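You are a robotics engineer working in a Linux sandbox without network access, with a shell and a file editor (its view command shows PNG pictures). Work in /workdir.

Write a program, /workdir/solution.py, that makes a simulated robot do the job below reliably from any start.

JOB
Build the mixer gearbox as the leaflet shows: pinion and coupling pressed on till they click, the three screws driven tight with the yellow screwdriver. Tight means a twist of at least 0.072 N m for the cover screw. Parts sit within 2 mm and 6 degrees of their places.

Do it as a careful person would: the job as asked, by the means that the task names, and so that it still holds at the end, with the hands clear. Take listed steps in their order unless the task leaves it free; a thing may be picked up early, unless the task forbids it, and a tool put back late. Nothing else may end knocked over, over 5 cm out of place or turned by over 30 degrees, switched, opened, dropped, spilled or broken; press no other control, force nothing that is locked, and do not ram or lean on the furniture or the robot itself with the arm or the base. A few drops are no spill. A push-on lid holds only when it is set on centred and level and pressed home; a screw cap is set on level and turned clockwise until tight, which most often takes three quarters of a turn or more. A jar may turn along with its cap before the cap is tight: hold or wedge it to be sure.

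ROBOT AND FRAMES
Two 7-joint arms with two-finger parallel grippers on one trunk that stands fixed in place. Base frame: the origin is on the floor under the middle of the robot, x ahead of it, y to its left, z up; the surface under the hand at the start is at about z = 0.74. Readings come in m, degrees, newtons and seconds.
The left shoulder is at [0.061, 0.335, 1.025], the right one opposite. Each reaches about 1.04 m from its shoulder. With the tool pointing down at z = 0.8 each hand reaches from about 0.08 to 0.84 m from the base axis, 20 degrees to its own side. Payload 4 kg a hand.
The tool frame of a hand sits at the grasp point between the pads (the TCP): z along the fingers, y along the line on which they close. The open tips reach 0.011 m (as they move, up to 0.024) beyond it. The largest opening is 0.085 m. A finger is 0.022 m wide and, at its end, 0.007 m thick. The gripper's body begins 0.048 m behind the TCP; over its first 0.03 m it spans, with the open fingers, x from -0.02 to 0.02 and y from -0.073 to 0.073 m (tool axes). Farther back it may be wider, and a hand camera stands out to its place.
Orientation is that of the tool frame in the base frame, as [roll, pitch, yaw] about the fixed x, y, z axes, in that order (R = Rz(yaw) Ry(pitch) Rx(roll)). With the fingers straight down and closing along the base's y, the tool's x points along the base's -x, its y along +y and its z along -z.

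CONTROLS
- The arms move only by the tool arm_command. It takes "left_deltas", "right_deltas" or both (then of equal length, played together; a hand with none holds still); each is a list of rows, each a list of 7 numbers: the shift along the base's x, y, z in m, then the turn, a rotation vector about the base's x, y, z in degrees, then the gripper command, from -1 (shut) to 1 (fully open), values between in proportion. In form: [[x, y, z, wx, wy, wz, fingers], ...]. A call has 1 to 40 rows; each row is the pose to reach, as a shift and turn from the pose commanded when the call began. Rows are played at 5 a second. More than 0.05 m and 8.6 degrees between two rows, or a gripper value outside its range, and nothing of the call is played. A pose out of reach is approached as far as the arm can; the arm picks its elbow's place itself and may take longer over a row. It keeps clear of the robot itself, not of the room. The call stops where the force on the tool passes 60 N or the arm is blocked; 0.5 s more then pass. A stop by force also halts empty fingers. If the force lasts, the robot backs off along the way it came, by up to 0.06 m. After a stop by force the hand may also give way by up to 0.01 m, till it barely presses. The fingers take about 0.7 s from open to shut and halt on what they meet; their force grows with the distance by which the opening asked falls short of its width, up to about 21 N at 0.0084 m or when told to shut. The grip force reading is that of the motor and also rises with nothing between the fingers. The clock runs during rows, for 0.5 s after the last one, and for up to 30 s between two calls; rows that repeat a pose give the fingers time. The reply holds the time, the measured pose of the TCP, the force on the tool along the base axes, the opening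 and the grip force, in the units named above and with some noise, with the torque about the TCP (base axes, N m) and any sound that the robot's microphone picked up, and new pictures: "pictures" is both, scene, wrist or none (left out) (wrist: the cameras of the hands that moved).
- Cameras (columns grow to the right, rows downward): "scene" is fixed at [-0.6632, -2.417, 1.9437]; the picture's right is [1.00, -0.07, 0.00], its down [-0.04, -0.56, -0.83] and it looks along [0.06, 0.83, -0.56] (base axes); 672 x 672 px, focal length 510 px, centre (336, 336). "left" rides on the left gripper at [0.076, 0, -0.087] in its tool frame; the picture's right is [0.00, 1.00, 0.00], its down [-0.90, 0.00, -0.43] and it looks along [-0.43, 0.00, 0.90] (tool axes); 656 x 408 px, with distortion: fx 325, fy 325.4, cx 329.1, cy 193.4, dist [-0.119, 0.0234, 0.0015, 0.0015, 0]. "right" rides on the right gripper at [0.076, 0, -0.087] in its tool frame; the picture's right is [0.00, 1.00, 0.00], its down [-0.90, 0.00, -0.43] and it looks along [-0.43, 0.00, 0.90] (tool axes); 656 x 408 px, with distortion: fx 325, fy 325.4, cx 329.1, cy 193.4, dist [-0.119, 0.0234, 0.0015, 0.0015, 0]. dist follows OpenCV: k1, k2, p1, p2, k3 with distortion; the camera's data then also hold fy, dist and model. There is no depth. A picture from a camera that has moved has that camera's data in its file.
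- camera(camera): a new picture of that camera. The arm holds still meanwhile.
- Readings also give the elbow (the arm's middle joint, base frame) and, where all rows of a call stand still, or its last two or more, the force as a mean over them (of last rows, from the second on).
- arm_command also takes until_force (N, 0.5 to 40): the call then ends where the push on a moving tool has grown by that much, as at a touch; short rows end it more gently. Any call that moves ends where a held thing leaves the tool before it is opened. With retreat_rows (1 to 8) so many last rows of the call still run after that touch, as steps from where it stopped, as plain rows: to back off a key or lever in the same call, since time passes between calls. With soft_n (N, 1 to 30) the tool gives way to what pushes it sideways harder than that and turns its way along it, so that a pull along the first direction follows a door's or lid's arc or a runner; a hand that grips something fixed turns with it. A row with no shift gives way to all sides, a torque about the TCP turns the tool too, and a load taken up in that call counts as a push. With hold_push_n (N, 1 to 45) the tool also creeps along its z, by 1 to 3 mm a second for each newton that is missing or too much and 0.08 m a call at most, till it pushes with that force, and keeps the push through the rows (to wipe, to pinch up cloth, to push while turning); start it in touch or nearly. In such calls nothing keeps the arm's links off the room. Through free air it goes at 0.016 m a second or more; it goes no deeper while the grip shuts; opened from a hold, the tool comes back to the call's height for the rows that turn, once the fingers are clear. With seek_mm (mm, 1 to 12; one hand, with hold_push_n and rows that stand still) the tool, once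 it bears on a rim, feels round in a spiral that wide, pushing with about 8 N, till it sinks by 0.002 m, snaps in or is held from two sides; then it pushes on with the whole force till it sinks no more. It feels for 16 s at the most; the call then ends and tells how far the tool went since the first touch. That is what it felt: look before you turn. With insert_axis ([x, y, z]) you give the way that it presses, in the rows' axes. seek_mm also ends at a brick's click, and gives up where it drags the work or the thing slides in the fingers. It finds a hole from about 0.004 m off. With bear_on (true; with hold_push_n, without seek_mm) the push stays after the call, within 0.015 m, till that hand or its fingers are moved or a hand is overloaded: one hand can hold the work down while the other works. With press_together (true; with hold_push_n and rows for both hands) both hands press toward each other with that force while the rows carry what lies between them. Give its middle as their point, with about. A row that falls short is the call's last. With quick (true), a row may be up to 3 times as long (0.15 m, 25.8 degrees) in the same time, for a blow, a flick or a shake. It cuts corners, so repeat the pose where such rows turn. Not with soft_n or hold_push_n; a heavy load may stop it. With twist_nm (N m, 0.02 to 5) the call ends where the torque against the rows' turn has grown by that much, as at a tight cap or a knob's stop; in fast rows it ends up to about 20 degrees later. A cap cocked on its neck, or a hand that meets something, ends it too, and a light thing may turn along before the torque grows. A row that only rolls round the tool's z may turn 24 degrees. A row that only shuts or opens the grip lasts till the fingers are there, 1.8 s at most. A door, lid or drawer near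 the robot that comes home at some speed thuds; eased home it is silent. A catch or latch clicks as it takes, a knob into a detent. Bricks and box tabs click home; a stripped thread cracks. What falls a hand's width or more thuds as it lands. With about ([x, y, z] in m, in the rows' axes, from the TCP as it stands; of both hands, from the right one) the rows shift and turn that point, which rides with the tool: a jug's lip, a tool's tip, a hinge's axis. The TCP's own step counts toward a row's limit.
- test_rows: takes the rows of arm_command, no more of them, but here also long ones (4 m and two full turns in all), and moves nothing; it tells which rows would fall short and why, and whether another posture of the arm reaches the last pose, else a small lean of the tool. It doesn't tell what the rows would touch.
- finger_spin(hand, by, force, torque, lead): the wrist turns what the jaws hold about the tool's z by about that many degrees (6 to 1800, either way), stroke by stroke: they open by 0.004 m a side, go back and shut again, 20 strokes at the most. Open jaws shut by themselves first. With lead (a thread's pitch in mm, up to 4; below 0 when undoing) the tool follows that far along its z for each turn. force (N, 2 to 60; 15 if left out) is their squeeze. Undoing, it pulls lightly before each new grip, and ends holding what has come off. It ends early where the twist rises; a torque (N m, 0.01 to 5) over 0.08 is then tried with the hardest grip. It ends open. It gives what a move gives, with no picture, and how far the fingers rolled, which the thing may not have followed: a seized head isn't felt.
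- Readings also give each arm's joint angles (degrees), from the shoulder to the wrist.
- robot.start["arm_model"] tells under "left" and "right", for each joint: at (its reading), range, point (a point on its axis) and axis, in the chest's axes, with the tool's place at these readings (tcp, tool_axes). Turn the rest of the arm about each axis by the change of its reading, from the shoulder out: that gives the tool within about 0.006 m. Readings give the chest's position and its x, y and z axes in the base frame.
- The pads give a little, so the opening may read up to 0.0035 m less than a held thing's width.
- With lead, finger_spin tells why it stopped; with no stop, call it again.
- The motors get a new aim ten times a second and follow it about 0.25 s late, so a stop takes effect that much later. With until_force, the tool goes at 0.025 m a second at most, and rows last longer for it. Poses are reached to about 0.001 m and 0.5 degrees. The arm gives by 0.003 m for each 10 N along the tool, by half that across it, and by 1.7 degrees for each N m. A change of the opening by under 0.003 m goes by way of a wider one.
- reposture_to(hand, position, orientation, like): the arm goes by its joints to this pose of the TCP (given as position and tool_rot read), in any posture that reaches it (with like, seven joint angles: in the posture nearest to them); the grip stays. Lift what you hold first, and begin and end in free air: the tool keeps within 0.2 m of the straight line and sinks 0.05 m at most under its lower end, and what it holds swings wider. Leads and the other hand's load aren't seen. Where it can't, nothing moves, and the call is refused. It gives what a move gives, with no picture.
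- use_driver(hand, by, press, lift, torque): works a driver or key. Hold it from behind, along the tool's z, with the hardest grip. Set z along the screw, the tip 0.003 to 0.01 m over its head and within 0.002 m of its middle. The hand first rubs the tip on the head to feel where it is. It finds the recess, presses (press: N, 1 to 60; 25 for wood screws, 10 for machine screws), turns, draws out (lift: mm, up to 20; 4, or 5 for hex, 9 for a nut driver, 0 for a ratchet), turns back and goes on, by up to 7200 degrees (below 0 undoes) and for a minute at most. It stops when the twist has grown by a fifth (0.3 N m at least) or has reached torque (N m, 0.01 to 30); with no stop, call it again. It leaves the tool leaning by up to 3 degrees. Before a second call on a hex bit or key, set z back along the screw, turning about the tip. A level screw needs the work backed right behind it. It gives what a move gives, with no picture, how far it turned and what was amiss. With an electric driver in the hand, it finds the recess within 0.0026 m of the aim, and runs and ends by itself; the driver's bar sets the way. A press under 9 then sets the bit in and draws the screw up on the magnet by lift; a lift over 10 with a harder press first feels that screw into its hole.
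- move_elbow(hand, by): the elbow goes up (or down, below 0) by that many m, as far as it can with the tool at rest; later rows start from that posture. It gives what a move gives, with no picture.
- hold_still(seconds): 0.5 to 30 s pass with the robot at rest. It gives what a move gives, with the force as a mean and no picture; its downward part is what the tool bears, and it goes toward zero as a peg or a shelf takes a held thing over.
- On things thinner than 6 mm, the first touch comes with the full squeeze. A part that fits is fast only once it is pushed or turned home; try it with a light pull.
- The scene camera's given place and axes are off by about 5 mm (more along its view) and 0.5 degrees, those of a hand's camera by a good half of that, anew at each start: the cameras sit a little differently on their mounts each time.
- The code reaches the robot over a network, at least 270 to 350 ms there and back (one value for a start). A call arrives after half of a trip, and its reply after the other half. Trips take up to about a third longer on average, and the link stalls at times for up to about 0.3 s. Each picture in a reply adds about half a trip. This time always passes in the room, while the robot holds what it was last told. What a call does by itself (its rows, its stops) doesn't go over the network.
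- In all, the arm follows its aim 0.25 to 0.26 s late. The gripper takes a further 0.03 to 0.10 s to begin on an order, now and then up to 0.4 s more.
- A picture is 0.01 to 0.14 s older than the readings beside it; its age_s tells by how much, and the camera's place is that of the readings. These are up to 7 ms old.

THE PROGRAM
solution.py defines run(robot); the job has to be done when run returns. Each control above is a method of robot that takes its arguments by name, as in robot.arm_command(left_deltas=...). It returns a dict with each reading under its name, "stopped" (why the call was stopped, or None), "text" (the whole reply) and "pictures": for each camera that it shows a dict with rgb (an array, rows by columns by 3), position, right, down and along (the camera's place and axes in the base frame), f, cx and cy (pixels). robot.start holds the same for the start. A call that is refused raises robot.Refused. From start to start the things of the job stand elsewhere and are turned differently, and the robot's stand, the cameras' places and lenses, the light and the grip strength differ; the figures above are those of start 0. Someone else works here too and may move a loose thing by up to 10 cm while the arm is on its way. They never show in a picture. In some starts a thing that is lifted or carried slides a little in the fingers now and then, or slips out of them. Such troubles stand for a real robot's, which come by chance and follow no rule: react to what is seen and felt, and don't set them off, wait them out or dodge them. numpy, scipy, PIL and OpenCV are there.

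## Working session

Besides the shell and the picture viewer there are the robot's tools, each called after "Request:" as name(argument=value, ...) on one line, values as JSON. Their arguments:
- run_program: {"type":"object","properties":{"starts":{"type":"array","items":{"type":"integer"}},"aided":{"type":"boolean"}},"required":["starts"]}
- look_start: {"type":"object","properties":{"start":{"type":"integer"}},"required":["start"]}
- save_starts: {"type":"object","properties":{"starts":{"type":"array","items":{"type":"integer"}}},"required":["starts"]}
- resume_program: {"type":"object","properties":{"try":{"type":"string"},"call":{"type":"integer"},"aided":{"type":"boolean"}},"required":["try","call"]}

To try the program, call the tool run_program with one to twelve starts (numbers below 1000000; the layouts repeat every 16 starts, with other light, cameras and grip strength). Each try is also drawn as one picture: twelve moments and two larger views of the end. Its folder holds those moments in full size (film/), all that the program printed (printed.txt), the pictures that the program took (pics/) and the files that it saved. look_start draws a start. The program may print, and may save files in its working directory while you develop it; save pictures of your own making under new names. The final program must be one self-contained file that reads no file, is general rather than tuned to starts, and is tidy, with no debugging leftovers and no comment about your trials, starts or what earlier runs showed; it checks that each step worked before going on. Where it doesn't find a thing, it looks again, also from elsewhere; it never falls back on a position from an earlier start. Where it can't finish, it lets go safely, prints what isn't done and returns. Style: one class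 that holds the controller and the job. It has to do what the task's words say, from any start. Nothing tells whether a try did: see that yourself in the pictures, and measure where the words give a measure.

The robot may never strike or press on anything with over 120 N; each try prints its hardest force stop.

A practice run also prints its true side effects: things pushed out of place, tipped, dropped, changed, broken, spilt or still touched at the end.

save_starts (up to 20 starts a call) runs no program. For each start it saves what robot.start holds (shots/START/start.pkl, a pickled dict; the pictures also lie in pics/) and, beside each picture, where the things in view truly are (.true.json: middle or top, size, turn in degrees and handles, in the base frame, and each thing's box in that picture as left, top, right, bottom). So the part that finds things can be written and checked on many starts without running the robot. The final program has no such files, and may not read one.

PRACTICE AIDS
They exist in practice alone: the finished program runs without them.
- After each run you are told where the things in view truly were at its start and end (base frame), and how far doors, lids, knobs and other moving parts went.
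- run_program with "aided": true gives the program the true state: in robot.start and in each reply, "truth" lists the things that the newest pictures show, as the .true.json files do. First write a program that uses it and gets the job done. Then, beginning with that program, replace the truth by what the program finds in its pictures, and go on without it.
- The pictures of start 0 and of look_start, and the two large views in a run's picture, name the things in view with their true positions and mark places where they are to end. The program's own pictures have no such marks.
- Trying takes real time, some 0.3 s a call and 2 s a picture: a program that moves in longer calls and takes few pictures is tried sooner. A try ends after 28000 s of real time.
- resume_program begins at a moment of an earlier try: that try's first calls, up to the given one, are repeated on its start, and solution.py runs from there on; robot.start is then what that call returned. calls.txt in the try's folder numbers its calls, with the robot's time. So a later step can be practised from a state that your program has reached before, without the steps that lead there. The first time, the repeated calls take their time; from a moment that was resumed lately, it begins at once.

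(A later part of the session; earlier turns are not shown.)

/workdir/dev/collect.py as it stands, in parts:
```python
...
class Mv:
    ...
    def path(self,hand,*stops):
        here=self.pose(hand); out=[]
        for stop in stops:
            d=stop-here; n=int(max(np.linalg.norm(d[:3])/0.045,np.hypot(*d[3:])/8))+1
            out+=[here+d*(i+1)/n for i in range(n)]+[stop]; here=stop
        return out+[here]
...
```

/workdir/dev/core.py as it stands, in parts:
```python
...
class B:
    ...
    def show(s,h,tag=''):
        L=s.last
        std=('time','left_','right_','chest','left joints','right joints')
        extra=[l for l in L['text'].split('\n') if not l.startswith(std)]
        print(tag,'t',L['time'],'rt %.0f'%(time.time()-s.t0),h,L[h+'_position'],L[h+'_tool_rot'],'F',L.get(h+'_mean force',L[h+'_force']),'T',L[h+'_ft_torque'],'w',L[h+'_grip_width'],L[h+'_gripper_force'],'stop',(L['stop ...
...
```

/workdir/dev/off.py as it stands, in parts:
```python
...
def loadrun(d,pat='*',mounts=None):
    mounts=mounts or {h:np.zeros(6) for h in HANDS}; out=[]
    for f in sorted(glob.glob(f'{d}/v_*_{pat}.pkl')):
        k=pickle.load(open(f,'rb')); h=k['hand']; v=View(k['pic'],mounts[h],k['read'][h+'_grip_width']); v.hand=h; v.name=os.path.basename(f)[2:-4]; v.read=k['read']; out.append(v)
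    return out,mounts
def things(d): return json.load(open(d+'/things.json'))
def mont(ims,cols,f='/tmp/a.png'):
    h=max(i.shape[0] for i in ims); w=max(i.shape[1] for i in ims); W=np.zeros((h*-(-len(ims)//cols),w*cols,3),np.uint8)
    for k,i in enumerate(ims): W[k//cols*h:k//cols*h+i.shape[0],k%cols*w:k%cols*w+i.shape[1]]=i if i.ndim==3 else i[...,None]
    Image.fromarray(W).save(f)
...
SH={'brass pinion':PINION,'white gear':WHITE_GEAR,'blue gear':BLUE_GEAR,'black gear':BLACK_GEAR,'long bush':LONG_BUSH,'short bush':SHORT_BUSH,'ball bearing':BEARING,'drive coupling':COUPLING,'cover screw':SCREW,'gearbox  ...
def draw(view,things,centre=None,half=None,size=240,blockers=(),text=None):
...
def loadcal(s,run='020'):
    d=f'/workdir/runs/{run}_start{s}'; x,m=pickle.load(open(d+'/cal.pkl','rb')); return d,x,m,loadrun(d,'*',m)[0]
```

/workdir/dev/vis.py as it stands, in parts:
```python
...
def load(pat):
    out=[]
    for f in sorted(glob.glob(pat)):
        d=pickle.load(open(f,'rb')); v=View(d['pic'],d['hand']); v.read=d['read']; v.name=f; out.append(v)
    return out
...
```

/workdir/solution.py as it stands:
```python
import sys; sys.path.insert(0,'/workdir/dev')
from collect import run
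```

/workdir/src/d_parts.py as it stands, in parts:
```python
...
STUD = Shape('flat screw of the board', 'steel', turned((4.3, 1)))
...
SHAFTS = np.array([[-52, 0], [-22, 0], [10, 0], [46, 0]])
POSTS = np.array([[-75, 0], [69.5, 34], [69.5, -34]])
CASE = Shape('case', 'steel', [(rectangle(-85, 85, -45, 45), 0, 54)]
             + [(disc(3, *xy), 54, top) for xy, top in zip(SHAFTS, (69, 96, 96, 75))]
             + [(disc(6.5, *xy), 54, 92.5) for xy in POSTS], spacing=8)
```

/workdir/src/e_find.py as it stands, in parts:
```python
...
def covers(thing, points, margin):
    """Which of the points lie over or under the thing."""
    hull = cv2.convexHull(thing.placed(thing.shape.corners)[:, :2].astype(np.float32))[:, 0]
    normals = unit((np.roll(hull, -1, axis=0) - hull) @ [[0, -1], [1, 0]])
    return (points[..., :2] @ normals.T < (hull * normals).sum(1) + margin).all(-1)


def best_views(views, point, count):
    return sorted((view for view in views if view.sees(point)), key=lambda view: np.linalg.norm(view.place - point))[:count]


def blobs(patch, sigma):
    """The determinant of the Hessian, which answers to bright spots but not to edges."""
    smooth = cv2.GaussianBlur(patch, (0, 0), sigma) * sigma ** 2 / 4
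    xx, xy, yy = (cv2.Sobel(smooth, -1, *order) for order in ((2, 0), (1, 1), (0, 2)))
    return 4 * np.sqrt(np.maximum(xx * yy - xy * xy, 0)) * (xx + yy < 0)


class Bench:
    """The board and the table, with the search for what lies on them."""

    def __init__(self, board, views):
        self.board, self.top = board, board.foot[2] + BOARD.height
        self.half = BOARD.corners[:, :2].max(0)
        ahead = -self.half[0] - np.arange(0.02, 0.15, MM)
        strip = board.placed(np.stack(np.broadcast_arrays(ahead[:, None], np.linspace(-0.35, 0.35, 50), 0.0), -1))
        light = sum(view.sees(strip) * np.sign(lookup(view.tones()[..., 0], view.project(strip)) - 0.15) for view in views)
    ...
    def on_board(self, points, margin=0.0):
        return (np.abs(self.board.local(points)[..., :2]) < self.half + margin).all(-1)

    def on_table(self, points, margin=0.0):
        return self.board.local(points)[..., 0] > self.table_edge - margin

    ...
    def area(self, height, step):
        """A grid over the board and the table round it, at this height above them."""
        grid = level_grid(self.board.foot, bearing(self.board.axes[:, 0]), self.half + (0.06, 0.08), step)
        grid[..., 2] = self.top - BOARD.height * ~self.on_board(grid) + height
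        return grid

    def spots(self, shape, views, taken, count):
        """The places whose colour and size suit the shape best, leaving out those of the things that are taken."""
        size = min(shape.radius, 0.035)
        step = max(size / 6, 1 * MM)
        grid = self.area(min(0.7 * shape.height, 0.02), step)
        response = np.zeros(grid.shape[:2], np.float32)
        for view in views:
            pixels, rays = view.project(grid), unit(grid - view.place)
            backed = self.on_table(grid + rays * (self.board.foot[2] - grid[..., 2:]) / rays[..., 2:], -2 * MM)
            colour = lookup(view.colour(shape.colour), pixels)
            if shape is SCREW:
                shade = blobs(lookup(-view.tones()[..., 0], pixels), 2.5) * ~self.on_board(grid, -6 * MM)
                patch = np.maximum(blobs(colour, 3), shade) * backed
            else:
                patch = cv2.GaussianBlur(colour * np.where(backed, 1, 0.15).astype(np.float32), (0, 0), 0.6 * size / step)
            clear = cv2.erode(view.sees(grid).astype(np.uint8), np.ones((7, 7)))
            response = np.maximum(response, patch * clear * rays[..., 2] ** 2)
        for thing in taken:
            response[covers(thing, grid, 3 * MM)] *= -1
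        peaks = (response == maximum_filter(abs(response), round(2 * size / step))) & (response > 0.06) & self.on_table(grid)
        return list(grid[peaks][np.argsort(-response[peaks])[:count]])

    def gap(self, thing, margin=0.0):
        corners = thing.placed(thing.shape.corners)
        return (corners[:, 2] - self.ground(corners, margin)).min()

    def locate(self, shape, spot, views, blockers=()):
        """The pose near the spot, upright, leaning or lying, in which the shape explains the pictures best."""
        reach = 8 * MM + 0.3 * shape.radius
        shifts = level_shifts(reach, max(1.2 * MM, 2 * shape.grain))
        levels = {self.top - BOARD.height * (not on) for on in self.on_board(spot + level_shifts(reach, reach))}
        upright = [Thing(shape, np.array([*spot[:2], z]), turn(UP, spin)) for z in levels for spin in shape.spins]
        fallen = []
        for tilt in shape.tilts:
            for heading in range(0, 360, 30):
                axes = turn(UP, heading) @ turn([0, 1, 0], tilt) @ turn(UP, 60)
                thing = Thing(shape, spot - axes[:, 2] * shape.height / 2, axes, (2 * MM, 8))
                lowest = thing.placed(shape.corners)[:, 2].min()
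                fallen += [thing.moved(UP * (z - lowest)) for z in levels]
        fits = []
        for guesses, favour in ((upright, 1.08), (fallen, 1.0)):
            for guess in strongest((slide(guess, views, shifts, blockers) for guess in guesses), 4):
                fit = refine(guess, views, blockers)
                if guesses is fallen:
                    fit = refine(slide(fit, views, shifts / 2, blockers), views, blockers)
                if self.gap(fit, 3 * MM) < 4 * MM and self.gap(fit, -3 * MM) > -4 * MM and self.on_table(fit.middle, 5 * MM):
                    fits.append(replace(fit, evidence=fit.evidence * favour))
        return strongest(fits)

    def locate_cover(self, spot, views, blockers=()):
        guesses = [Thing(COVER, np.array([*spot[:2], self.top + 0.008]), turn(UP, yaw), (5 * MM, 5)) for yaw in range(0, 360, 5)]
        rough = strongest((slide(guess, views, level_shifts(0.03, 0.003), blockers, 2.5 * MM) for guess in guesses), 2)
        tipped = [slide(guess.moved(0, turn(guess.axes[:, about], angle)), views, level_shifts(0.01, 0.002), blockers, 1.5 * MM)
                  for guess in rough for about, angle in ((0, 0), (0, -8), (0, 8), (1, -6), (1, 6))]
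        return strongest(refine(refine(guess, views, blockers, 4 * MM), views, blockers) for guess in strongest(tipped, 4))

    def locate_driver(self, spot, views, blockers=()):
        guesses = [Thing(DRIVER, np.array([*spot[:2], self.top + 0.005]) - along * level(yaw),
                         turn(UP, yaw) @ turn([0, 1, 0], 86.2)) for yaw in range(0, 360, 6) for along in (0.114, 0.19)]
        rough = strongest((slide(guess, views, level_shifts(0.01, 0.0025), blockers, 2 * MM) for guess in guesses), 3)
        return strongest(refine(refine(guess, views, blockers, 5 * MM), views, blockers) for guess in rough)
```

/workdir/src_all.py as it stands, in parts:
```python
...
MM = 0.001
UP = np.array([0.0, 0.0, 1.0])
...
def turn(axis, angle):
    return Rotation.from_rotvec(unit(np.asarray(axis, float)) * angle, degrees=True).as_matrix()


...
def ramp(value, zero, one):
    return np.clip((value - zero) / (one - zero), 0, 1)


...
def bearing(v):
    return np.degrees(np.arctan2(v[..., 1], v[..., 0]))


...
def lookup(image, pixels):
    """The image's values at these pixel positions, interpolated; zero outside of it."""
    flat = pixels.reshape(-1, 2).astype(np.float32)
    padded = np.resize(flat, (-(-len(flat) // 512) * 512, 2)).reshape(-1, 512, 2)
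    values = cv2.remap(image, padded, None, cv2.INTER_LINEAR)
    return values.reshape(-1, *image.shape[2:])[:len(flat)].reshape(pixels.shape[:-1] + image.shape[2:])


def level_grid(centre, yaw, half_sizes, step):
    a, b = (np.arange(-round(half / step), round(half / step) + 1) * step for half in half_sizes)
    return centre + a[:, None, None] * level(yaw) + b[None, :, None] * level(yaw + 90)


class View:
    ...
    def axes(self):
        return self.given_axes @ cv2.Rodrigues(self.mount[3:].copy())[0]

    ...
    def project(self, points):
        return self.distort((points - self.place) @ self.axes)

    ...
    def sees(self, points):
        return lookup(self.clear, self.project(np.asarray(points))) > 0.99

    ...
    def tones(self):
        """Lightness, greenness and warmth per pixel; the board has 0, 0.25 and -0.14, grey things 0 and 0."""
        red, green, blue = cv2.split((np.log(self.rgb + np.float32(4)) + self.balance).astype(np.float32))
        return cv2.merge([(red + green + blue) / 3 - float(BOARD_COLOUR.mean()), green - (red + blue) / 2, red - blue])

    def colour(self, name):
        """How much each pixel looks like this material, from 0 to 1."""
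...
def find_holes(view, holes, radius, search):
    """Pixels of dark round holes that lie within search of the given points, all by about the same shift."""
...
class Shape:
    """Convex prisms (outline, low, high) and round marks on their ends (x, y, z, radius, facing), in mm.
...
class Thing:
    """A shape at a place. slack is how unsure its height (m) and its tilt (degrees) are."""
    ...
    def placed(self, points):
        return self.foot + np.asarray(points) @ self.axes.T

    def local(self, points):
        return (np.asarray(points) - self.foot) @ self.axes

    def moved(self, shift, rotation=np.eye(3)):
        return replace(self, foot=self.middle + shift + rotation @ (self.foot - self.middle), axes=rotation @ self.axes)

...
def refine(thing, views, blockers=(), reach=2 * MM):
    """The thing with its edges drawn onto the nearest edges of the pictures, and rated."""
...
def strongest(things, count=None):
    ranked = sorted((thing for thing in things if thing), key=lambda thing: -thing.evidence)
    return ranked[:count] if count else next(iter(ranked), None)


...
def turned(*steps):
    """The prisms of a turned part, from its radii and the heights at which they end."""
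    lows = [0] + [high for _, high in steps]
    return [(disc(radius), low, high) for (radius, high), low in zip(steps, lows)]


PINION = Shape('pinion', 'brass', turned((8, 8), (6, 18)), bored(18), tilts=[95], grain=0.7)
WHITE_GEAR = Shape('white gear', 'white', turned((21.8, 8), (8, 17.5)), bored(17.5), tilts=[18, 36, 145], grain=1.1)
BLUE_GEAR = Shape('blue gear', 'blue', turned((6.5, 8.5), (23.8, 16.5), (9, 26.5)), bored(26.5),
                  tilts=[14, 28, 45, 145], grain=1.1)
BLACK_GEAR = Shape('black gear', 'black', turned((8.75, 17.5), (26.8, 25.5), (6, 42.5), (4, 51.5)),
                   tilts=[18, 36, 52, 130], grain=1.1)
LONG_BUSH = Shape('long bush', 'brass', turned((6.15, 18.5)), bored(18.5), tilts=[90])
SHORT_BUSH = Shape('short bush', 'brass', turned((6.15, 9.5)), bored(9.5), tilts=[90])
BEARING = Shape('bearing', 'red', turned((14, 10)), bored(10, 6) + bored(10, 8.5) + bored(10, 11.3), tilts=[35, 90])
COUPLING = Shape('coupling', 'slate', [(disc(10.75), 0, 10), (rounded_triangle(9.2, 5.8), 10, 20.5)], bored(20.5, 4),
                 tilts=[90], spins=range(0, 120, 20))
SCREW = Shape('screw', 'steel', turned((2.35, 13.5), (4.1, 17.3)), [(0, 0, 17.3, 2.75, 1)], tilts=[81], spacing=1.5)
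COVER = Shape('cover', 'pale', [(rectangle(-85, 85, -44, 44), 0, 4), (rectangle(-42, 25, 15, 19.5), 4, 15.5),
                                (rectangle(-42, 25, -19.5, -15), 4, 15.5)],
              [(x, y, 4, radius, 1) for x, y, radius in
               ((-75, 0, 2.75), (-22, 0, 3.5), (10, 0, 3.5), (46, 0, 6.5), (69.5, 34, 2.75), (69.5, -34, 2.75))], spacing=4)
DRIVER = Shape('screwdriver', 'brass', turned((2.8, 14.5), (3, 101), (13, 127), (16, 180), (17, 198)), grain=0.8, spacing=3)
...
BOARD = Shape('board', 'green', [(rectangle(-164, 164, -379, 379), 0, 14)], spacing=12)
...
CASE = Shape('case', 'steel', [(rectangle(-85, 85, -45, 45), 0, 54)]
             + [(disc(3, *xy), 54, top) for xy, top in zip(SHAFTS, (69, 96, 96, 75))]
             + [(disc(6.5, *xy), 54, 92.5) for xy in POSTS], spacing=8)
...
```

View /tmp/a.png

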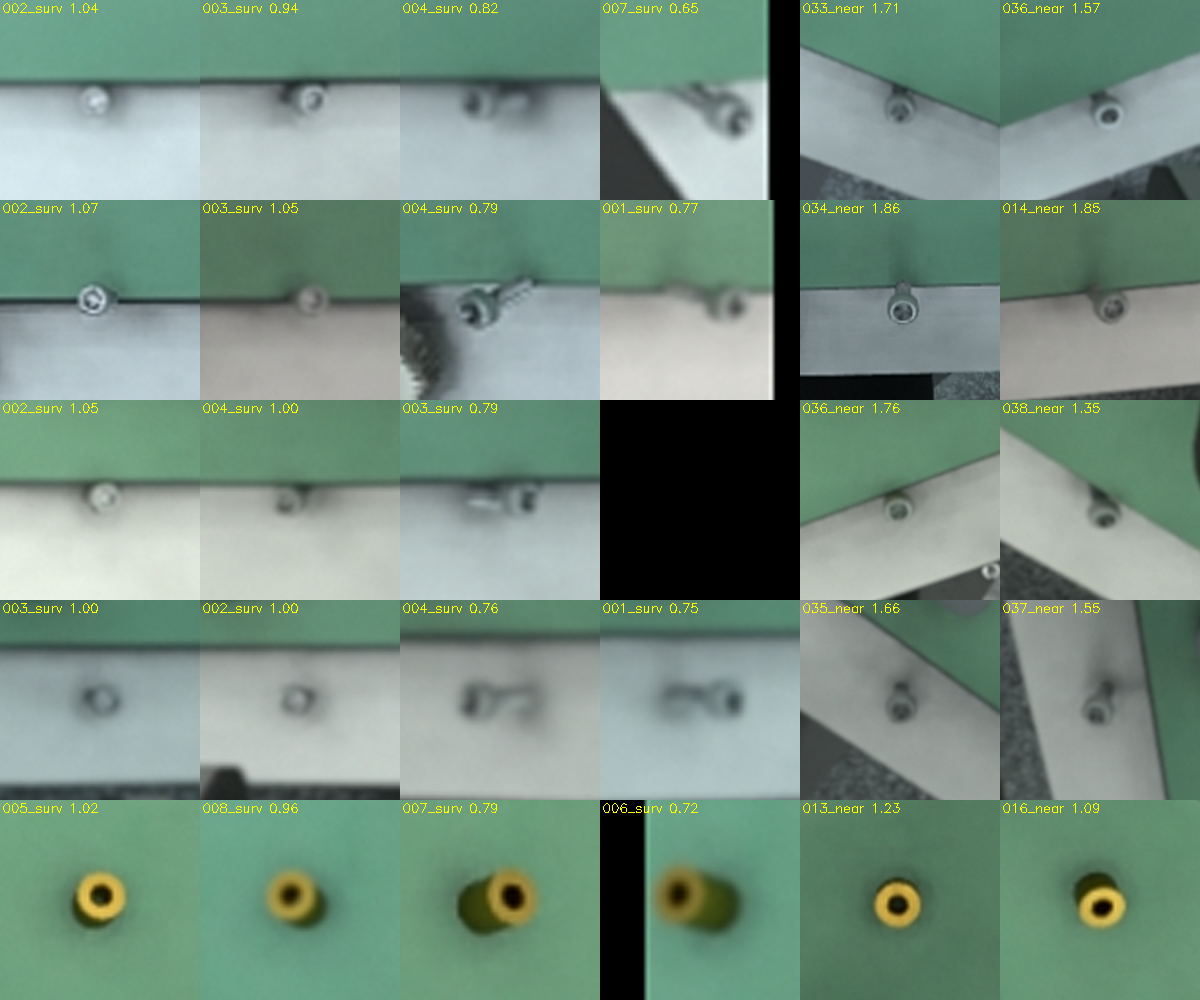

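```bash
cd /workdir; python - <<'E'
s=open('src/e_find.py').read()
a=s.index('def blobs('); b=s.index('class Bench')
s=s[:a]+'''def unhidden(view, pixels, things):
    """Which of the pixels show neither the fingers nor one of these things."""
    clear = view.clear.copy()
    for thing in things:
        for outline, low, high in thing.shape.prisms:
            corners = thing.placed([(*xy, z) for xy in outline for z in (low, high)])
            cv2.fillConvexPoly(clear, cv2.convexHull(np.clip(view.project(corners), -2000, 2000).astype(np.int32)), 0)
    return lookup(cv2.erode(clear, np.ones((5, 5))), pixels) > 0.99


def specks(patch, length):
    """How much each place differs from its surroundings both along the rows and along the columns."""
    smooth = cv2.GaussianBlur(patch, (0, 0), 1.0)
    along = [cv2.morphologyEx(smooth, cv2.MORPH_CLOSE, line) - cv2.morphologyEx(smooth, cv2.MORPH_OPEN, line)
             for line in (np.ones((1, length)), np.ones((length, 1)))]
    return np.minimum(*along) @ np.float32([1, 2, 1])


'''+s[b:]
a=s.index('    def spots('); b=s.index('    def gap(')
s=s[:a]+'''    def spots(self, shape, views, taken, count):
        """The places whose colour and size suit the shape best, leaving out those of the things that are taken."""
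        size = min(shape.radius, 0.035)
        step = max(size / 6, 1 * MM)
        grid = self.area(min(0.75 * shape.height, 0.02), step)
        total, weights = np.zeros((2, *grid.shape[:2]), np.float32)
        for view in views:
            pixels, rays = view.project(grid), grid - view.place
            backed = self.on_table(grid + rays * (self.board.foot[2] - grid[..., 2:]) / rays[..., 2:], -2 * MM)
            clear = unhidden(view, pixels, taken)
            if shape is SCREW:
                white = cv2.dilate(cv2.blur(lookup(view.colour('white'), pixels), (3, 3)), np.ones((9, 9)))
                patch, clear = np.minimum(specks(lookup(view.tones(), pixels), 19), 0.4) * ramp(white, 0.6, 0.3), clear & backed
            else:
                patch = lookup(view.colour(shape.colour), pixels) * np.where(backed, 1, 0.15).astype(np.float32)
            weight = clear * (0.3 / np.linalg.norm(rays, axis=-1)) ** 6
            total, weights = total + weight * patch, weights + weight
        response = cv2.GaussianBlur(total / (weights + 0.05), (0, 0), 0.6 * size / step)
        peaks = (response == maximum_filter(response, round(3 * size / step))) & (response > 0.04) & self.on_table(grid)
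        return list(grid[peaks][np.argsort(-response[peaks])[:count]]), np.sort(-response[peaks])[:count]

'''+s[b:]
open('src/e_find.py','w').write(s)
E
cat > /tmp/t2.py <<'E'
import sys; sys.path.insert(0,'/workdir/dev')
from off import *
import time
def prep(s):
    d,x,m,vs=loadcal(s); sv=[v for v in vs if 'survey' in v.name]; T=things(d)
    case=Thing(CASE,x[:3]-.0925*UP,turn(UP,x[3]-90))
    board=refine(Thing(BOARD,case.foot-[.025,0,.014],np.eye(3)),sv,[case],4*MM); B=Bench(board,sv)
    return d,vs,sv,T,case,B
if __name__=='__main__':
  for s in map(int,sys.argv[1:]):
    d,vs,sv,T,case,B=prep(s); t0=time.time()
    def rep(sh,sp,r):
        c=[t for t in T if SH.get(t['name'],DRIVER if 'driver' in t['name'] else None) is not None and SH.get(t['name'],DRIVER).colour==sh.colour]
        out=[]
        for p,q in zip(sp,r):
            e=min(np.linalg.norm((t['centre']-p)[:2]) for t in c)*1000
            out.append('%.0f*%.0f'%(-q*100,e) if e<14 else '%.0f(%d,%d)'%(-q*100,*((p-case.foot)[:2]*1000)))
        return sh.name[:5]+' '+' '.join(out)
    taken=[case]; L=[]
    sp,r=B.spots(COVER,sv,taken,2); L.append(rep(COVER,sp,r)); f=B.locate_cover(sp[0],best_views(sv,sp[0],3),[case]); L.append('m%.2f'%f.match); taken.append(f)
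    sp,r=B.spots(Shape('','brass',turned((14,30))),sv,taken,1); f=B.locate_driver(sp[0],best_views(sv,sp[0],2),[case]); L.append('drv%.2f'%f.match); taken.append(f)
    for sh,n,k in((BLUE_GEAR,2,1),(WHITE_GEAR,2,1),(BLACK_GEAR,2,1),(BEARING,2,1),(LONG_BUSH,5,3),(COUPLING,3,1),(SCREW,8,0)):
        sp,r=B.spots(sh,sv,taken,n); L.append(rep(sh,sp,r))
        for p in sp[:k]:
            f=strongest(B.locate(q,p,best_views(sv,p,3),[case]) for q in ((PINION,LONG_BUSH,SHORT_BUSH) if k==3 else (sh,)))
            if f: taken.append(f)
    print(s,'|'.join(L[:7])+'\n   '+'|'.join(L[7:]),round(time.time()-t0),flush=True)
E
(python /tmp/t2.py 0 1 2 3 4 5 > /tmp/o1 2>&1 & python /tmp/t2.py 6 7 8 9 10 12 > /tmp/o2 2>&1; wait); cat /tmp/o1 /tmp/o2
```

```text
0 cover 84(37,-227) 80(-43,-244)|m0.75|drv0.46|blue  74*2|white 66*2 49(173,-32)|black 68*1 20(-177,152)|beari 25*2
   long  92*1 86*1 76*2|coupl 54*1 8(171,9) 5(-188,-307)|screw 35*1 35*1 29(119,-363) 19*7 14(76,-269) 12(-139,-270) 11(-187,310) 8(-183,137) 22
1 cover 85(102,-227) 82(20,-245)|m0.69|drv0.49|blue  78*0|white 67*3 37(181,221)|black 68*2 16(-84,76)|beari 26*2
   long  93*1 86*2 66*1|coupl 52*3 17(-200,190) 8(184,167)|screw 36*1 36*1 35*1 30(120,-363) 13(38,275) 12(-139,-270) 11(-86,92) 11(-182,242) 22
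2 cover 86(67,-250) 7(131,297)|m0.73|drv0.44|blue  76*2|white 63*1 20(177,-185)|black 67*1 25(-186,-187)|beari 20*1
   long  90*1 86*0 72*1|coupl 56*4 7(-161,-375) 7(8,-375)|screw 35*0 34*1 33*1 30(119,-363) 13(-139,-271) 12(19,-258) 12(31,-283) 11(47,-314) 18
3 cover 85(44,-273) 6(131,-11)|m0.71|drv0.45|blue  74*2|white 53*3 21(17,-188)|black 71*2 10(103,-21)|beari 24*2
   long  93*0 87*1 77*2|coupl 48*5 5(-183,7) 5(-175,-374)|screw 35*1 32*1 30(120,-362) 29*2 14(-138,-270) 12(-120,-270) 11(14,-319) 11(-10,-307) 21
4 cover 87(32,-256) 87(32,-192)|m0.71|drv0.44|blue  74*3|white 69*1 21(173,-214)|black 69*2 22(-226,49)|beari 25*2
   long  91*1 77*1 66*1|coupl 38*4 8(-193,-79) 6(47,374)|screw 36*1 30(120,-363) 24*1 14*2 12(-138,-270) 10(-178,81) 10(-120,-270) 10(127,-46) 19
5 cover 90(26,-239) 8(131,-58)|m0.63|drv0.44|blue  78*4|white 63*3 15(-54,-225)|black 72*3 31(-213,-147)|beari 25*1
   long  92*1 87*1 76*3|coupl 60*1 8(-173,-375) 7(-135,-375)|screw 36*0 35*1 35*1 30(120,-363) 13(-138,-271) 11(-121,-271) 9(-144,284) 8(-169,80) 19
6 cover 84(102,-268) 82(20,-286)|m0.58|drv0.47|blue  74*1|white 69*2 26(39,-189)|black 69*2 25(-186,-205)|beari 24*1
   long  90*1 78*1 73*3|coupl 55*1 8(-188,94) 7(-190,-50)|screw 35*0 33*0 30(120,-362) 15(-184,-225) 14(93,8) 12(72,-27) 9(125,-217) 9*7 24
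7 cover 88(32,-192) 6(131,279)|m0.71|drv0.48|blue  73*3|white 65*1 19(199,228)|black 73*4 13(108,-129)|beari 25*2
   long  92*1 86*0 75*2|coupl 52*2 6(-188,-217) 6(-188,-310)|screw 35*1 35*1 30(121,-363) 27*1 12(83,169) 11(-138,-272) 9(-194,-117) 9(-120,-271) 24
8 cover 84(56,-168) 9(132,87)|m0.71|drv0.43|blue  77*3|white 64*1 22(36,-268)|black 66*11 14(-34,120)|beari 25*2
   long  92*0 85*1 75*1|coupl 51*2 7(-187,-12) 6(-17,-374)|screw 35*0 35*1 29(121,-362) 17(-36,-262) 16(-137,-270) 15(-51,-240) 15(-120,-271) 15(-19,-155) 21
9 cover 84(21,-209) 79(115,-221)|m0.65|drv0.46|blue  77*2|white 62*2 32(174,-79)|black 70*1 18(-83,-236)|beari 26*3
   long  91*1 87*1 75*1|coupl 52*3 7(-189,-182) 6(-172,-374)|screw 35*1 35*2 30(121,-362) 11(-96,-246) 11(-137,-270) 11(-119,-270) 10(64,101) 9*10 19
10 cover 84(67,-350) 82(79,-268)|m0.70|drv0.44|blue  77*2|white 64*2 52(167,-141)|black 69*2 16(-185,348)|beari 25*2
   long  91*0 86*1 79*1|coupl 51*2 5(-189,167) 5(0,375)|screw 36*1 34*1 34*1 31(120,-363) 14(-56,302) 12(-121,-270) 11(-138,-270) 11(30,-257) 19
12 cover 84(61,-332) 83(79,-256)|m0.66|drv0.51|blue  77*2|white 72*1 51(170,-181)|black 67*2 17(-160,13)|beari 21*1
   long  88*0 86*3 74*1|coupl 51*2 7(176,15) 5(-188,-52)|screw 35*0 34*0 30(120,-362) 19*2 15(18,119) 13(-138,-270) 11(-123,342) 10(-120,-271) 18
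```

```bash
cd /workdir; cat > /tmp/t3.py <<'E'
import sys; sys.path.insert(0,'/tmp')
from t2 import *
ims=[]
for s,xy in ((6,(-193,-44)),(8,(-188,-10)),(9,(-193,-179)),(12,(-204,-5))):
    d,vs,sv,T,case,B=prep(s); P=np.array([case.foot[0]+xy[0]/1000,case.foot[1]+xy[1]/1000,.75])
    t=min(T,key=lambda t:np.linalg.norm(np.array(t['centre'])-P)); P=np.array(t['centre'])+[0,0,.005]
    g=level_grid(P,0,(.04,.04),MM); row=[]
    for v in (best_views(sv,P,3)):
        px=v.project(g); tn=lookup(v.tones(),px)
        white = cv2.dilate(cv2.blur(lookup(v.colour('white'), px), (3, 3)), np.ones((9, 9)))
        row+=[cv2.resize(lookup(v.rgb,px),(200,200)),cv2.resize(np.clip(np.dstack([specks(tn,19)/.4,specks(tn,19)/.4,white])*255,0,255).astype(np.uint8),(200,200))]
    ims+=row
mont(ims,6)
E
python /tmp/t3.py
```

```text
(no output)
```

View /tmp/a.png

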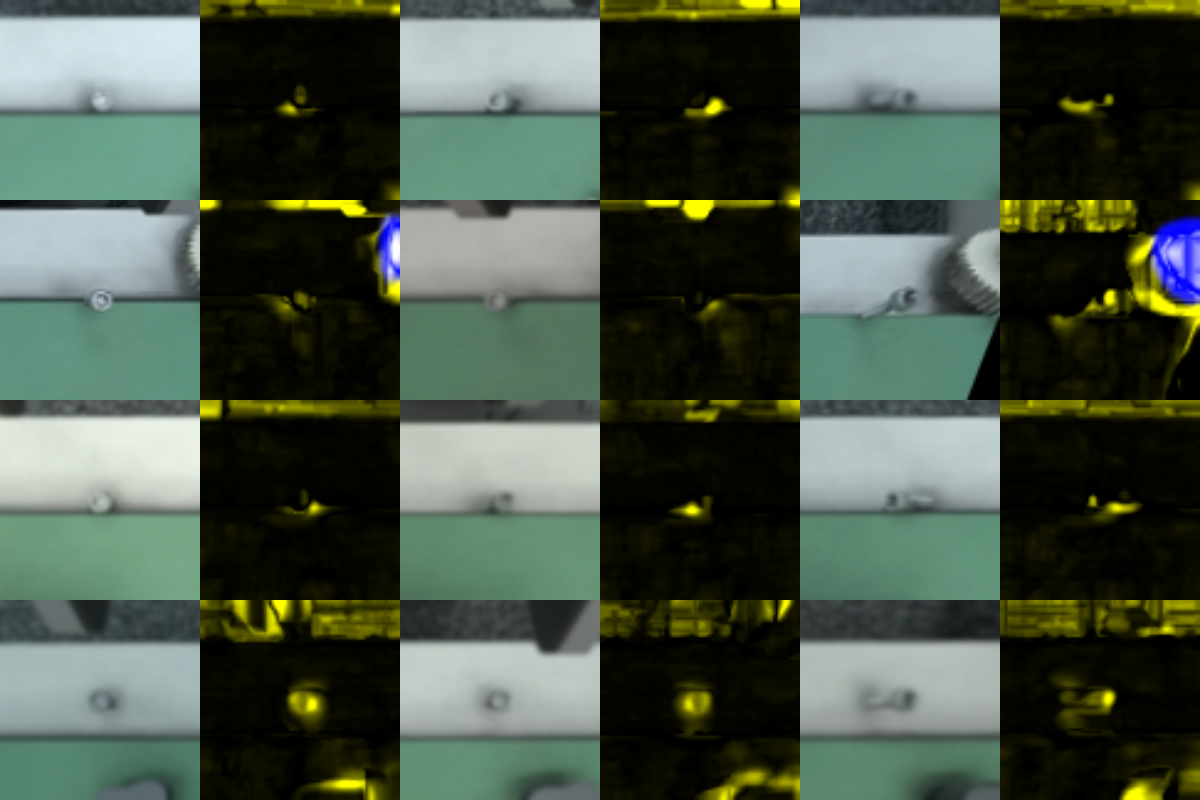

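```bash
cd /workdir; python - <<'E'
s=open('src/e_find.py').read()
a=s.index('def specks('); b=s.index('class Bench')
s=s[:a]+'''def specks(tones, line):
    """How much each place differs from its surroundings along a line, so that edges of that direction don't count."""
    smooth, line = cv2.GaussianBlur(tones, (0, 0), 1.0), np.ones(line)
    return (cv2.morphologyEx(smooth, cv2.MORPH_CLOSE, line) - cv2.morphologyEx(smooth, cv2.MORPH_OPEN, line)) @ [1, 2, 1]


'''+s[b:]
s=s.replace('''                patch, clear = np.minimum(specks(lookup(view.tones(), pixels), 19), 0.4) * ramp(white, 0.6, 0.3), clear & backed
''','''                tones = lookup(view.tones(), pixels)
                at_ends = abs(self.board.local(grid)[..., 1]) > self.half[1] - 0.015
                patch = np.minimum(np.where(at_ends, specks(tones, (19, 1)), specks(tones, (1, 19))), 0.3) * ramp(white, 0.6, 0.3)
                clear &= backed
''')
s=s.replace("cv2.erode(clear, np.ones((5, 5)))","cv2.erode(clear, np.ones((7, 7)))")
open('src/e_find.py','w').write(s)
E
(python /tmp/t2.py 0 1 2 3 4 5 > /tmp/o1 2>&1 & python /tmp/t2.py 6 7 8 9 10 12 > /tmp/o2 2>&1; wait); cat /tmp/o1 /tmp/o2 | grep -o "screw.*"
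```

```text
screw 28*2 28*1 28*1 25(119,-362) 20(-36,93) 19(-131,-158) 19(32,-174) 18(78,-270) 17
screw 29*1 28*1 28*1 26(119,-362) 22(-88,221) 21(-123,-156) 18(-35,92) 18(59,287) 19
screw 28*1 28*1 27*1 25(119,-362) 21(82,253) 21(-35,92) 18(32,-93) 18(-35,-93) 18
screw 28*1 28*0 28*1 25(120,-361) 18(-36,93) 18(32,-93) 17(2,-91) 16(-36,-92) 18
screw 28*1 28*2 26(120,-363) 20*5 17(-37,92) 16(52,-321) 16(-132,-157) 16(138,368) 19
screw 28*1 28*1 28*1 26(120,-363) 18(-35,92) 17(-131,-158) 16(34,92) 15(31,-93) 19
screw 28*0 26*0 25(119,-362) 21(100,-219) 20(126,-214) 18*5 17(-34,92) 17(-129,-158) 17
screw 28*1 28*1 25*1 25(121,-363) 19(-131,-159) 19(-36,92) 17(137,-373) 16(34,91) 21
screw 28*0 28(-35,95) 28*1 25(121,-362) 25*2 24(12,-256) 20(-131,-159) 16(32,93) 21
screw 28*1 28*1 26(5,-256) 25(121,-362) 18(-35,93) 18(54,-257) 17(138,-368) 17*2 20
screw 28*1 28*1 28*1 25(120,-362) 19(-129,-158) 19(-33,101) 18(-35,94) 18(-35,-91) 20
screw 28*0 27*0 25(120,-361) 25(60,-202) 23*0 20(-130,-159) 19(-37,92) 18(-88,218) 18
```

```bash
cd /workdir; python - <<'E'
s=open('src/e_find.py').read()
s=s.replace("return list(grid[peaks][np.argsort(-response[peaks])[:count]]), np.sort(-response[peaks])[:count]",
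"return [grid[peaks][i] for i in np.argsort(-response[peaks])[:count] if response[peaks][i] > 0.4 * response.max()]")
s=s.replace('''        reach = 8 * MM + 0.3 * shape.radius
''','''        if shape in (COVER, DRIVER):
            return (self.locate_cover if shape is COVER else self.locate_driver)(spot, views, blockers)
        reach = 8 * MM + 0.3 * shape.radius
''')
s=s.replace('''                    fits.append(replace(fit, evidence=fit.evidence * favour))
''','''                    fits.append(replace(fit, evidence=fit.evidence * (favour if guesses is upright or fit.tilt > 8 else 0.5)))
''')
s=s.rstrip()+'''

    def find(self, wanted, views, fixed):
        """Those of the wanted shapes that the pictures show. Shapes of one colour compete for the same spots."""
        found = []
        for kind in KINDS:
            shapes = [shape for shape in wanted if shape in kind]
            if not shapes:
                continue
            taken = fixed + found
            spots = self.spots(shapes[0], views, taken, len(shapes) + (13 if SCREW in kind else 1))
            fits = {shape: [self.locate(shape, spot, best_views(views, spot, 3), taken) for spot in spots]
                    for shape in set(shapes) | ({STUD} if SCREW in kind else set())}
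            DBG.append(fits)
            table = np.array([[fit.evidence if fit else 0 for fit in fits[shape]] for shape in shapes])
            for row, column in zip(*linear_sum_assignment(-table)):
                found.append(fits[shapes[row]][column])
        return found
'''
open('src/e_find.py','w').write(s)
s=open('src/d_parts.py').read()
s=s.rstrip()+'''
KINDS = ((COVER,), (DRIVER,), (BLUE_GEAR,), (WHITE_GEAR,), (BLACK_GEAR,), (BEARING,),
         (PINION, LONG_BUSH, SHORT_BUSH), (COUPLING,), (SCREW,))


'''
open('src/d_parts.py','w').write(s)
E
cat > /tmp/t4.py <<'E'
import sys; sys.path.insert(0,'/tmp')
from t2 import *
import off; off.DBG=DBG=[]
ALL=[PINION,WHITE_GEAR,BLUE_GEAR,BLACK_GEAR,LONG_BUSH,SHORT_BUSH,BEARING,COVER,SCREW,SCREW,SCREW,COUPLING,DRIVER]
for s in map(int,sys.argv[1:]):
    d,vs,sv,T,case,B=prep(s); t0=time.time(); DBG.clear()
    F=B.find(ALL,sv,[case])
    def err(f):
        c=[t for t in T if SH.get(t['name'],DRIVER if 'driver' in t['name'] else None) is f.shape]
        t=min(c,key=lambda t:np.linalg.norm(t['centre']-f.middle)); e=(f.middle-t['centre'])*1000
        return ('t%.0f/%d'%(f.tilt,t['tilt']) if f.tilt>1 and f.shape is not DRIVER or 1<t['tilt']<200 and f.shape is not DRIVER else '')+('*' if np.abs(e).max()<2.1 else '*%s'%np.round(e).astype(int) if np.abs(e).max()<12 else 'F')
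    print(s,' '.join('%s %.0f/%.0f%s'%(f.shape.name[:3],f.match*100,f.evidence,err(f)) for f in F if f.shape is not SCREW),round(time.time()-t0))
    D=DBG[-1]; print('    ',' '.join('%.0f/%.1f(%.1f)%s'%(f.match*100,f.evidence,g.evidence if g else 0,err(f)[-1]) for f,g in sorted(((f,g) for f,g in zip(D[SCREW],D[STUD]) if f),key=lambda p:-p[0].evidence)[:6]),flush=True)
    pickle.dump([(f.shape.name,f.foot,f.axes,f.slack) for f in F],open(d+'/found.pkl','wb'))
E
(python /tmp/t4.py 0 1 2 3 4 5 > /tmp/o1 2>&1 & python /tmp/t4.py 6 7 8 9 10 12 > /tmp/o2 2>&1; wait); cat /tmp/o1 /tmp/o2
```

```text
0 cov 75/34t3/3* scr 42/14*[-2 -2 -3] blu 58/16* whi 56/16* bla 56/17* bea 72/20* pin 49/10* lon 72/12* sho 63/9* cou 56/12* 69
     49/6.5(2.1)* 42/5.7(1.8)* 37/4.8(2.8)* 49/4.2(0.9)F 41/3.9(1.0)F 37/3.8(1.3)F
1 cov 69/31* scr 44/15*[-1 -1 -3] blu 58/16* whi 57/16* bla 58/15* bea 78/22* pin 45/9* lon 64/10* sho 57/7t87/90* cou 61/13* 60
     51/6.8(6.1)* 47/6.3(1.9)* 43/5.7(1.9)* 54/4.8(1.5)F 38/3.5(-0.2)F 33/3.1(6.0)F
2 cov 73/33* scr 41/13*[ 0 -1 -3] blu 54/16* whi 52/13t24/24* bla 60/15* bea 79/23* pin 47/7* lon 63/8* sho 62/9* cou 59/14*[-2  3  0] 48
     49/6.5(3.1)* 48/6.3(3.1)* 39/5.0(2.6)* 34/3.2(5.9)F 37/3.1(1.8)F 39/3.0(1.0)F
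3 cov 71/32* scr 41/13*[ 0 -3 -3] blu 57/17* whi 57/16* bla 59/15* bea 81/24* pin 47/9* lon 71/12* sho 66/10* cou 61/14*[3 0 0] 43
     48/6.4(2.8)* 48/6.4(1.6)* 46/6.3(3.5)* 34/3.2(5.5)F 33/3.1(1.2)F 36/2.7(0.1)F
4 cov 69/32* scr 41/13*[-2 -2 -3] blu 60/17* whi 58/13* bla 51/16* bea 66/19* pin 46/7* lon 61/9* sho 60/9* cou 50/10t88/90*[0 2 1] 54
     47/6.3(1.4)* 43/5.3(1.4)* 70/5.1(0.0)F 38/5.0(1.9)* 45/3.1(2.1)F 30/2.7(5.2)F
5 cov 63/27* scr 41/14*[-1 -1 -3] blu 59/18* whi 54/13t41/40* bla 61/18* bea 75/22* pin 47/7* lon 45/7* sho 60/9* cou 51/10t88/90* 55
     47/6.3(3.1)* 48/5.5(3.4)* 41/5.2(1.8)* 31/3.0(-0.5)F 50/3.0(0.0)F 32/2.9(5.8)F
6 cov 58/24t8/9* scr 43/14*[ 0 -2 -3] blu 56/16* whi 57/16* bla 57/18* bea 79/22* pin 39/7* lon 64/9t88/90* sho 52/8* cou 55/12*[ 2 -1  1] 63
     46/5.7(3.5)* 44/5.7(1.5)* 33/3.8(3.9)* 47/3.3(0.2)F 31/2.9(5.3)F 31/2.9(5.3)F
7 cov 71/34* scr 45/15*[-1 -2 -4] blu 63/17t13/13* whi 60/17* bla 59/18* bea 82/22* pin 49/9* lon 67/11* sho 69/11* cou 60/14*[-3  0  0] 57
     50/6.8(2.8)* 50/6.6(4.8)* 44/5.6(3.1)* 53/3.6(0.0)F 35/3.3(5.9)F 35/3.3(1.1)F
8 cov 71/38* scr 40/13*[ 0 -2 -3] blu 53/13* whi 47/11t21/22* bla 53/13t51/51* bea 86/25* pin 43/8* lon 65/11* sho 58/9* cou 60/13* 55
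     52/6.9(2.9)* 43/5.7(3.7)* 37/4.6(1.6)* 47/3.5(3.2)F 32/3.0(5.8)F 40/2.9(-0.4)F
9 cov 65/33t8/8* scr 42/14*[ 1 -1 -4] blu 59/16* whi 51/12t21/23* bla 58/18* bea 72/20* pin 42/8* lon 57/9* sho 54/8* cou 59/13*[3 1 0] 52
     50/6.7(3.1)* 45/6.0(2.9)* 32/3.6(3.2)] 33/3.1(5.3)F 32/3.0(5.3)F 36/2.7(0.0)F
10 cov 70/31t5/5* scr 40/13*[ 0 -2 -3] blu 56/17* whi 61/17* bla 61/19* bea 88/27* pin 49/9* lon 68/11* sho 63/9* cou 60/13* 56
     50/6.7(1.3)* 50/6.3(3.4)* 47/5.9(3.2)* 44/4.0(-0.3)F 50/3.5(2.9)F 35/2.2(0.3)F
12 cov 66/29t5/5* scr 46/16*[ 0 -2 -3] blu 49/14* whi 51/11* bla 55/17* bea 67/18* pin 45/7t87/95* lon 43/6* sho 43/6* cou 54/12* 56
     38/4.8(2.8)* 37/4.7(3.4)* 37/4.5(3.0)* 53/4.0(-0.9)F 31/2.9(5.8)F 23/2.2(0.8)F
```

```bash
cd /workdir; cat > /tmp/t5.py <<'E'
import sys; sys.path.insert(0,'/tmp')
from t2 import *
NAME={s.name:s for k in KINDS for s in k}
def found(d): return [Thing(NAME[n],f,a,sl) for n,f,a,sl in pickle.load(open(d+'/found.pkl','rb'))]
if __name__=='__main__':
  ims=[]
  for s in (0,1,4,10,12):
    d,vs,sv,T,case,B=prep(s); taken=[case]+[f for f in found(d) if f.shape is not SCREW]
    for sp in B.spots(SCREW,sv,taken,16):
        if min(np.linalg.norm((t['centre']-sp)[:2]) for t in T if t['name']=='cover screw')<.012: continue
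        V=best_views(sv,sp,3); f=B.locate(SCREW,sp,V,taken)
        if f and f.evidence>3.6:
            ims+=[draw(v,f,half=.03,size=170,blockers=taken,text='%d %.1f t%.0f'%(s,f.evidence,f.tilt)) for v in (V*3)[:2]]; print(s,np.round((f.middle-case.foot)*1000))
  mont(ims,8)
E
python /tmp/t5.py
```

```text
0 [   8. -188.    2.]
0 [ -25. -282.    3.]
0 [-182.  315.    3.]
1 [-94. 205.   4.]
4 [  -1. -312.    3.]
10 [-137.  265.    6.]
12 [-84. 203.   5.]
```

View /tmp/a.png

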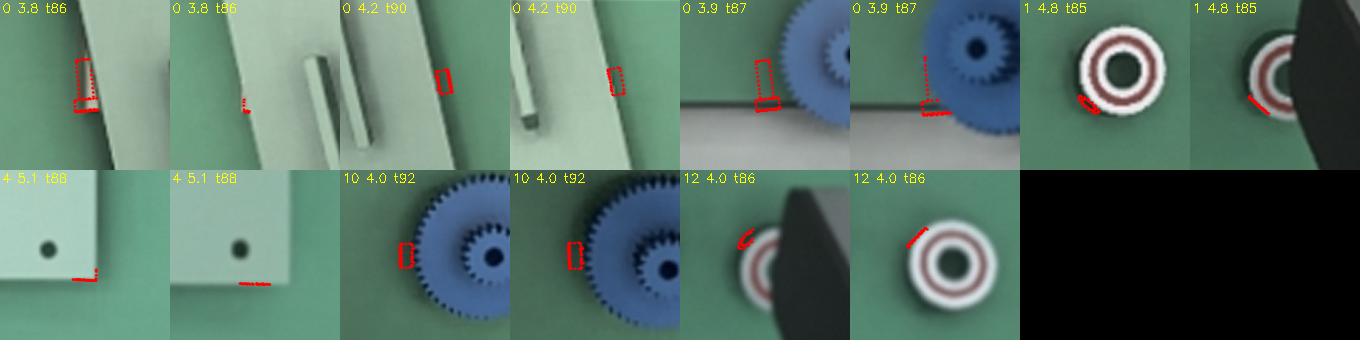

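```bash
cd /workdir; python - <<'E'
s=open('src/e_find.py').read()
s=s.replace('''                if self.gap(fit, 3 * MM) < 4 * MM and self.gap(fit, -3 * MM) > -4 * MM and self.on_table(fit.middle, 5 * MM):
''','''                if self.bears(fit) and not any(covers(other, fit.middle, 2 * MM) for other in blockers):
''')
s=s.replace('''    def locate(self''','''    def bears(self, thing):
        """Whether the thing rests on the board or the table, neither floating nor sunk in."""
        return self.gap(thing, 3 * MM) < 4 * MM and self.gap(thing, -3 * MM) > -4 * MM and self.on_table(thing.middle, 5 * MM)

    def locate(self''')
a=s.index('    def find(self')
s=s[:a]+'''    def find(self, wanted, views, fixed):
        """Those of the wanted shapes that the pictures show; screws are faint, so every likely one is given."""
        found = []
        for kind in KINDS:
            shapes, taken = [shape for shape in kind if shape in wanted], fixed + found
            if not shapes:
                continue
            spots = self.spots(shapes[0], views, taken, 16 if SCREW in kind else len(shapes) + 1)
            fits = [[self.locate(shape, spot, best_views(views, spot, 3), taken) for spot in spots] for shape in shapes]
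            if SCREW in kind:
                for fit in strongest(filter(credible, fits[0])   , len(spots) + 1):
                    stud = self.locate(STUD, fit.middle, best_views(views, fit.middle, 3), taken)
                    twin = any(covers(other, fit.middle, 2 * MM) for other in found)
                    if not twin and not (stud and stud.evidence > 1.3 * fit.evidence):
                        found.append(fit)
            else:
                table = np.array([[fit.evidence if fit else 0 for fit in row] for row in fits]).reshape(len(shapes), -1)
                found += filter(credible, (fits[row][column] for row, column in zip(*linear_sum_assignment(-table))))
        return found

    def clutter(self, views, things):
        """The places of the white pegs, rails and holders that are fixed to the board."""
        grid = self.area(0.009, MM)
        total, weights = np.zeros((2, *grid.shape[:2]))
        for view in views:
            pixels = view.project(grid)
            weight = unhidden(view, pixels, things) * (0.3 / np.linalg.norm(grid - view.place, axis=-1)) ** 6
            total, weights = total + weight * lookup(view.colour('white'), pixels), weights + weight
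        return grid[(total > 0.3 * weights + 0.02) & self.on_board(grid, -8 * MM)]


def post_holes(case):
    return case.placed(np.insert(POSTS, 2, POST_TOP, axis=1) * MM)


def fit_case(case, views, search, mounts=()):
    """The case fitted to the holes in its posts, or None. The given camera mounts are adjusted along with it."""
    sightings = [(view, index, pixel) for view in views
                 for index, pixel in find_holes(view, post_holes(case), 2.6 * MM, search).items()]
    sure = np.r_[[search, search, 1 * MM if mounts else 0.05 * MM, 100 * search],
                 np.tile([2.5 * MM, 2.5 * MM, 4 * MM, *np.radians([0.3] * 3)], len(mounts))]

    def trial(values):
        for mount, part in zip(mounts, (values * sure)[4:].reshape(-1, 6)):
            mount[:] = part
        return case.moved((values * sure)[:3], turn(UP, (values * sure)[3]))

    def misses(values):
        holes = post_holes(trial(values))
        return np.array([view.project(holes[index]) - pixel for view, index, pixel in sightings]).reshape(-1, 2)

    values = np.zeros(len(sure))
    for limit in (4, 1.3, 1.3):
        values = least_squares(lambda v: np.r_[misses(v).ravel() / 0.35, v], values, loss='soft_l1', f_scale=2).x
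        sightings = [sighting for sighting, miss in zip(sightings, misses(values)) if np.hypot(*miss) < limit]
    enough = len(sightings) >= (18 if mounts else 3) and len({index for _, index, _ in sightings}) == 3
    return replace(trial(values), evidence=len(sightings)) if enough else None


'''
s=s.replace("filter(credible, fits[0])   , len","filter(credible, fits[0]), len")
s=s.replace('''def best_views(''','''def credible(thing):
    return thing is not None and thing.match > 0.3 and thing.evidence > 3.3


def best_views(''')
open('src/e_find.py','w').write(s)
s=open('src/d_parts.py').read()
s=s.replace("POSTS = np.array([[-75, 0], [69.5, 34], [69.5, -34]])","POSTS = np.array([[-75, 0], [69.5, 34], [69.5, -34]])\nPOST_TOP = 92.5").replace("54, 92.5)","54, POST_TOP)")
open('src/d_parts.py','w').write(s)
E
cat > /tmp/t6.py <<'E'
import sys; sys.path.insert(0,'/tmp')
from t5 import *
ims=[]
for s in (0,1,2,3,4,5,6,7,8,9,12):
    d=f'/workdir/runs/020_start{s}'; out=[]
    for drop in (0,1):
        vs,m=loadrun(d); cal=[v for v in vs if 'calib' in v.name]
        use=[v for v in vs if 'survey' in v.name]+[v for i,v in enumerate(cal) if not(drop and i%4==2)]
        t0=time.time(); c=fit_case(Thing(CASE,np.array([CASES[s][0]+.008,CASES[s][1]-.007,.754]),turn(UP,-90)),use,.025,list(m.values()))
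        T=things(d); tc=[t for t in T if t['name']=='gear case'][0]
        E=[]
        for f in found(d):
            if f.shape in (BEARING,LONG_BUSH,SHORT_BUSH,PINION) and f.tilt<1:
                for v in best_views([v for v in vs if 'near' in v.name],f.middle,1):
                    g=refine(f,[v]); t=min(T,key=lambda t:np.linalg.norm(t['centre']-g.middle)); E.append((g.middle-t['centre'])[:2]*1000)
        out.append('%s yaw %.2f n%d parts %.2f'%(np.round((c.foot-[*tc['centre'][:2],.754])*1000,1),bearing(c.axes[:,0])+90,c.evidence,np.sqrt(np.mean(np.square(E)))))
    print(s,out,round(time.time()-t0))
    if s in (0,4,6,8):
        d,vs,sv,T,case,B=prep(s); P=B.clutter(sv,[case]+found(d)); g=B.area(0,MM); im=np.zeros(g.shape[:2]+(3,),np.uint8)
        for v in sorted(sv,key=lambda v:0):
            k=v.sees(g)&(np.linalg.norm(g-v.place,axis=-1)<.345); im[k]=lookup(v.rgb,v.project(g))[k]
        ij=np.round((B.board.local(P)[:,:2]/MM)+np.array(g.shape[:2])//2).astype(int); im[ij[:,0],ij[:,1]]=(255,0,0); ims.append(cv2.resize(im,None,fx=.75,fy=.75,interpolation=cv2.INTER_AREA))
mont(ims,2)
E
python /tmp/t6.py
```

```text
0 ['[-0.6  0.6  0. ] yaw -0.04 n32 parts 0.46', '[-0.6  0.6  0. ] yaw -0.06 n27 parts 0.46'] 2
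1 ['[-0.3  1.2 -0. ] yaw -0.01 n31 parts 0.28', '[-0.3  1.3  0.2] yaw -0.03 n26 parts 0.28'] 2
2 ['[0.2 0.6 0.3] yaw -0.06 n31 parts 0.39', '[0.2 0.6 0.8] yaw -0.07 n26 parts 0.40'] 1
3 ['[ 0.6 -0.7  0. ] yaw 0.01 n31 parts 0.88', '[ 0.6 -0.7 -0.2] yaw 0.01 n26 parts 0.83'] 1
4 ['[-1.1  0.2  0.1] yaw -0.08 n30 parts 0.64', '[-1.   0.2 -0.5] yaw -0.07 n25 parts 0.54'] 2
5 ['[-0.1  1.   0.1] yaw -0.07 n31 parts 0.46', '[-0.1  1.   0.3] yaw -0.07 n26 parts 0.49'] 2
6 ['[0.2 0.5 0.4] yaw 0.01 n31 parts 0.12', '[0.1 0.4 0.8] yaw -0.00 n26 parts 0.13'] 2
7 ['[-0.5  0.4  0.1] yaw -0.04 n31 parts 0.39', '[-0.6  0.4  0.3] yaw -0.05 n27 parts 0.35'] 1
8 ['[ 0.2 -0.2  0.1] yaw 0.05 n29 parts 0.58', '[ 0.2 -0.3  0.2] yaw 0.05 n27 parts 0.59'] 2
9 ['[ 0.4  0.6 -0.1] yaw -0.02 n29 parts 0.29', '[0.4 0.6 0.3] yaw 0.01 n25 parts 0.23'] 2
12 ['[0.2 0.3 0.7] yaw 0.02 n32 parts 0.58', '[0.2 0.2 0.8] yaw 0.01 n27 parts 0.59'] 2
```

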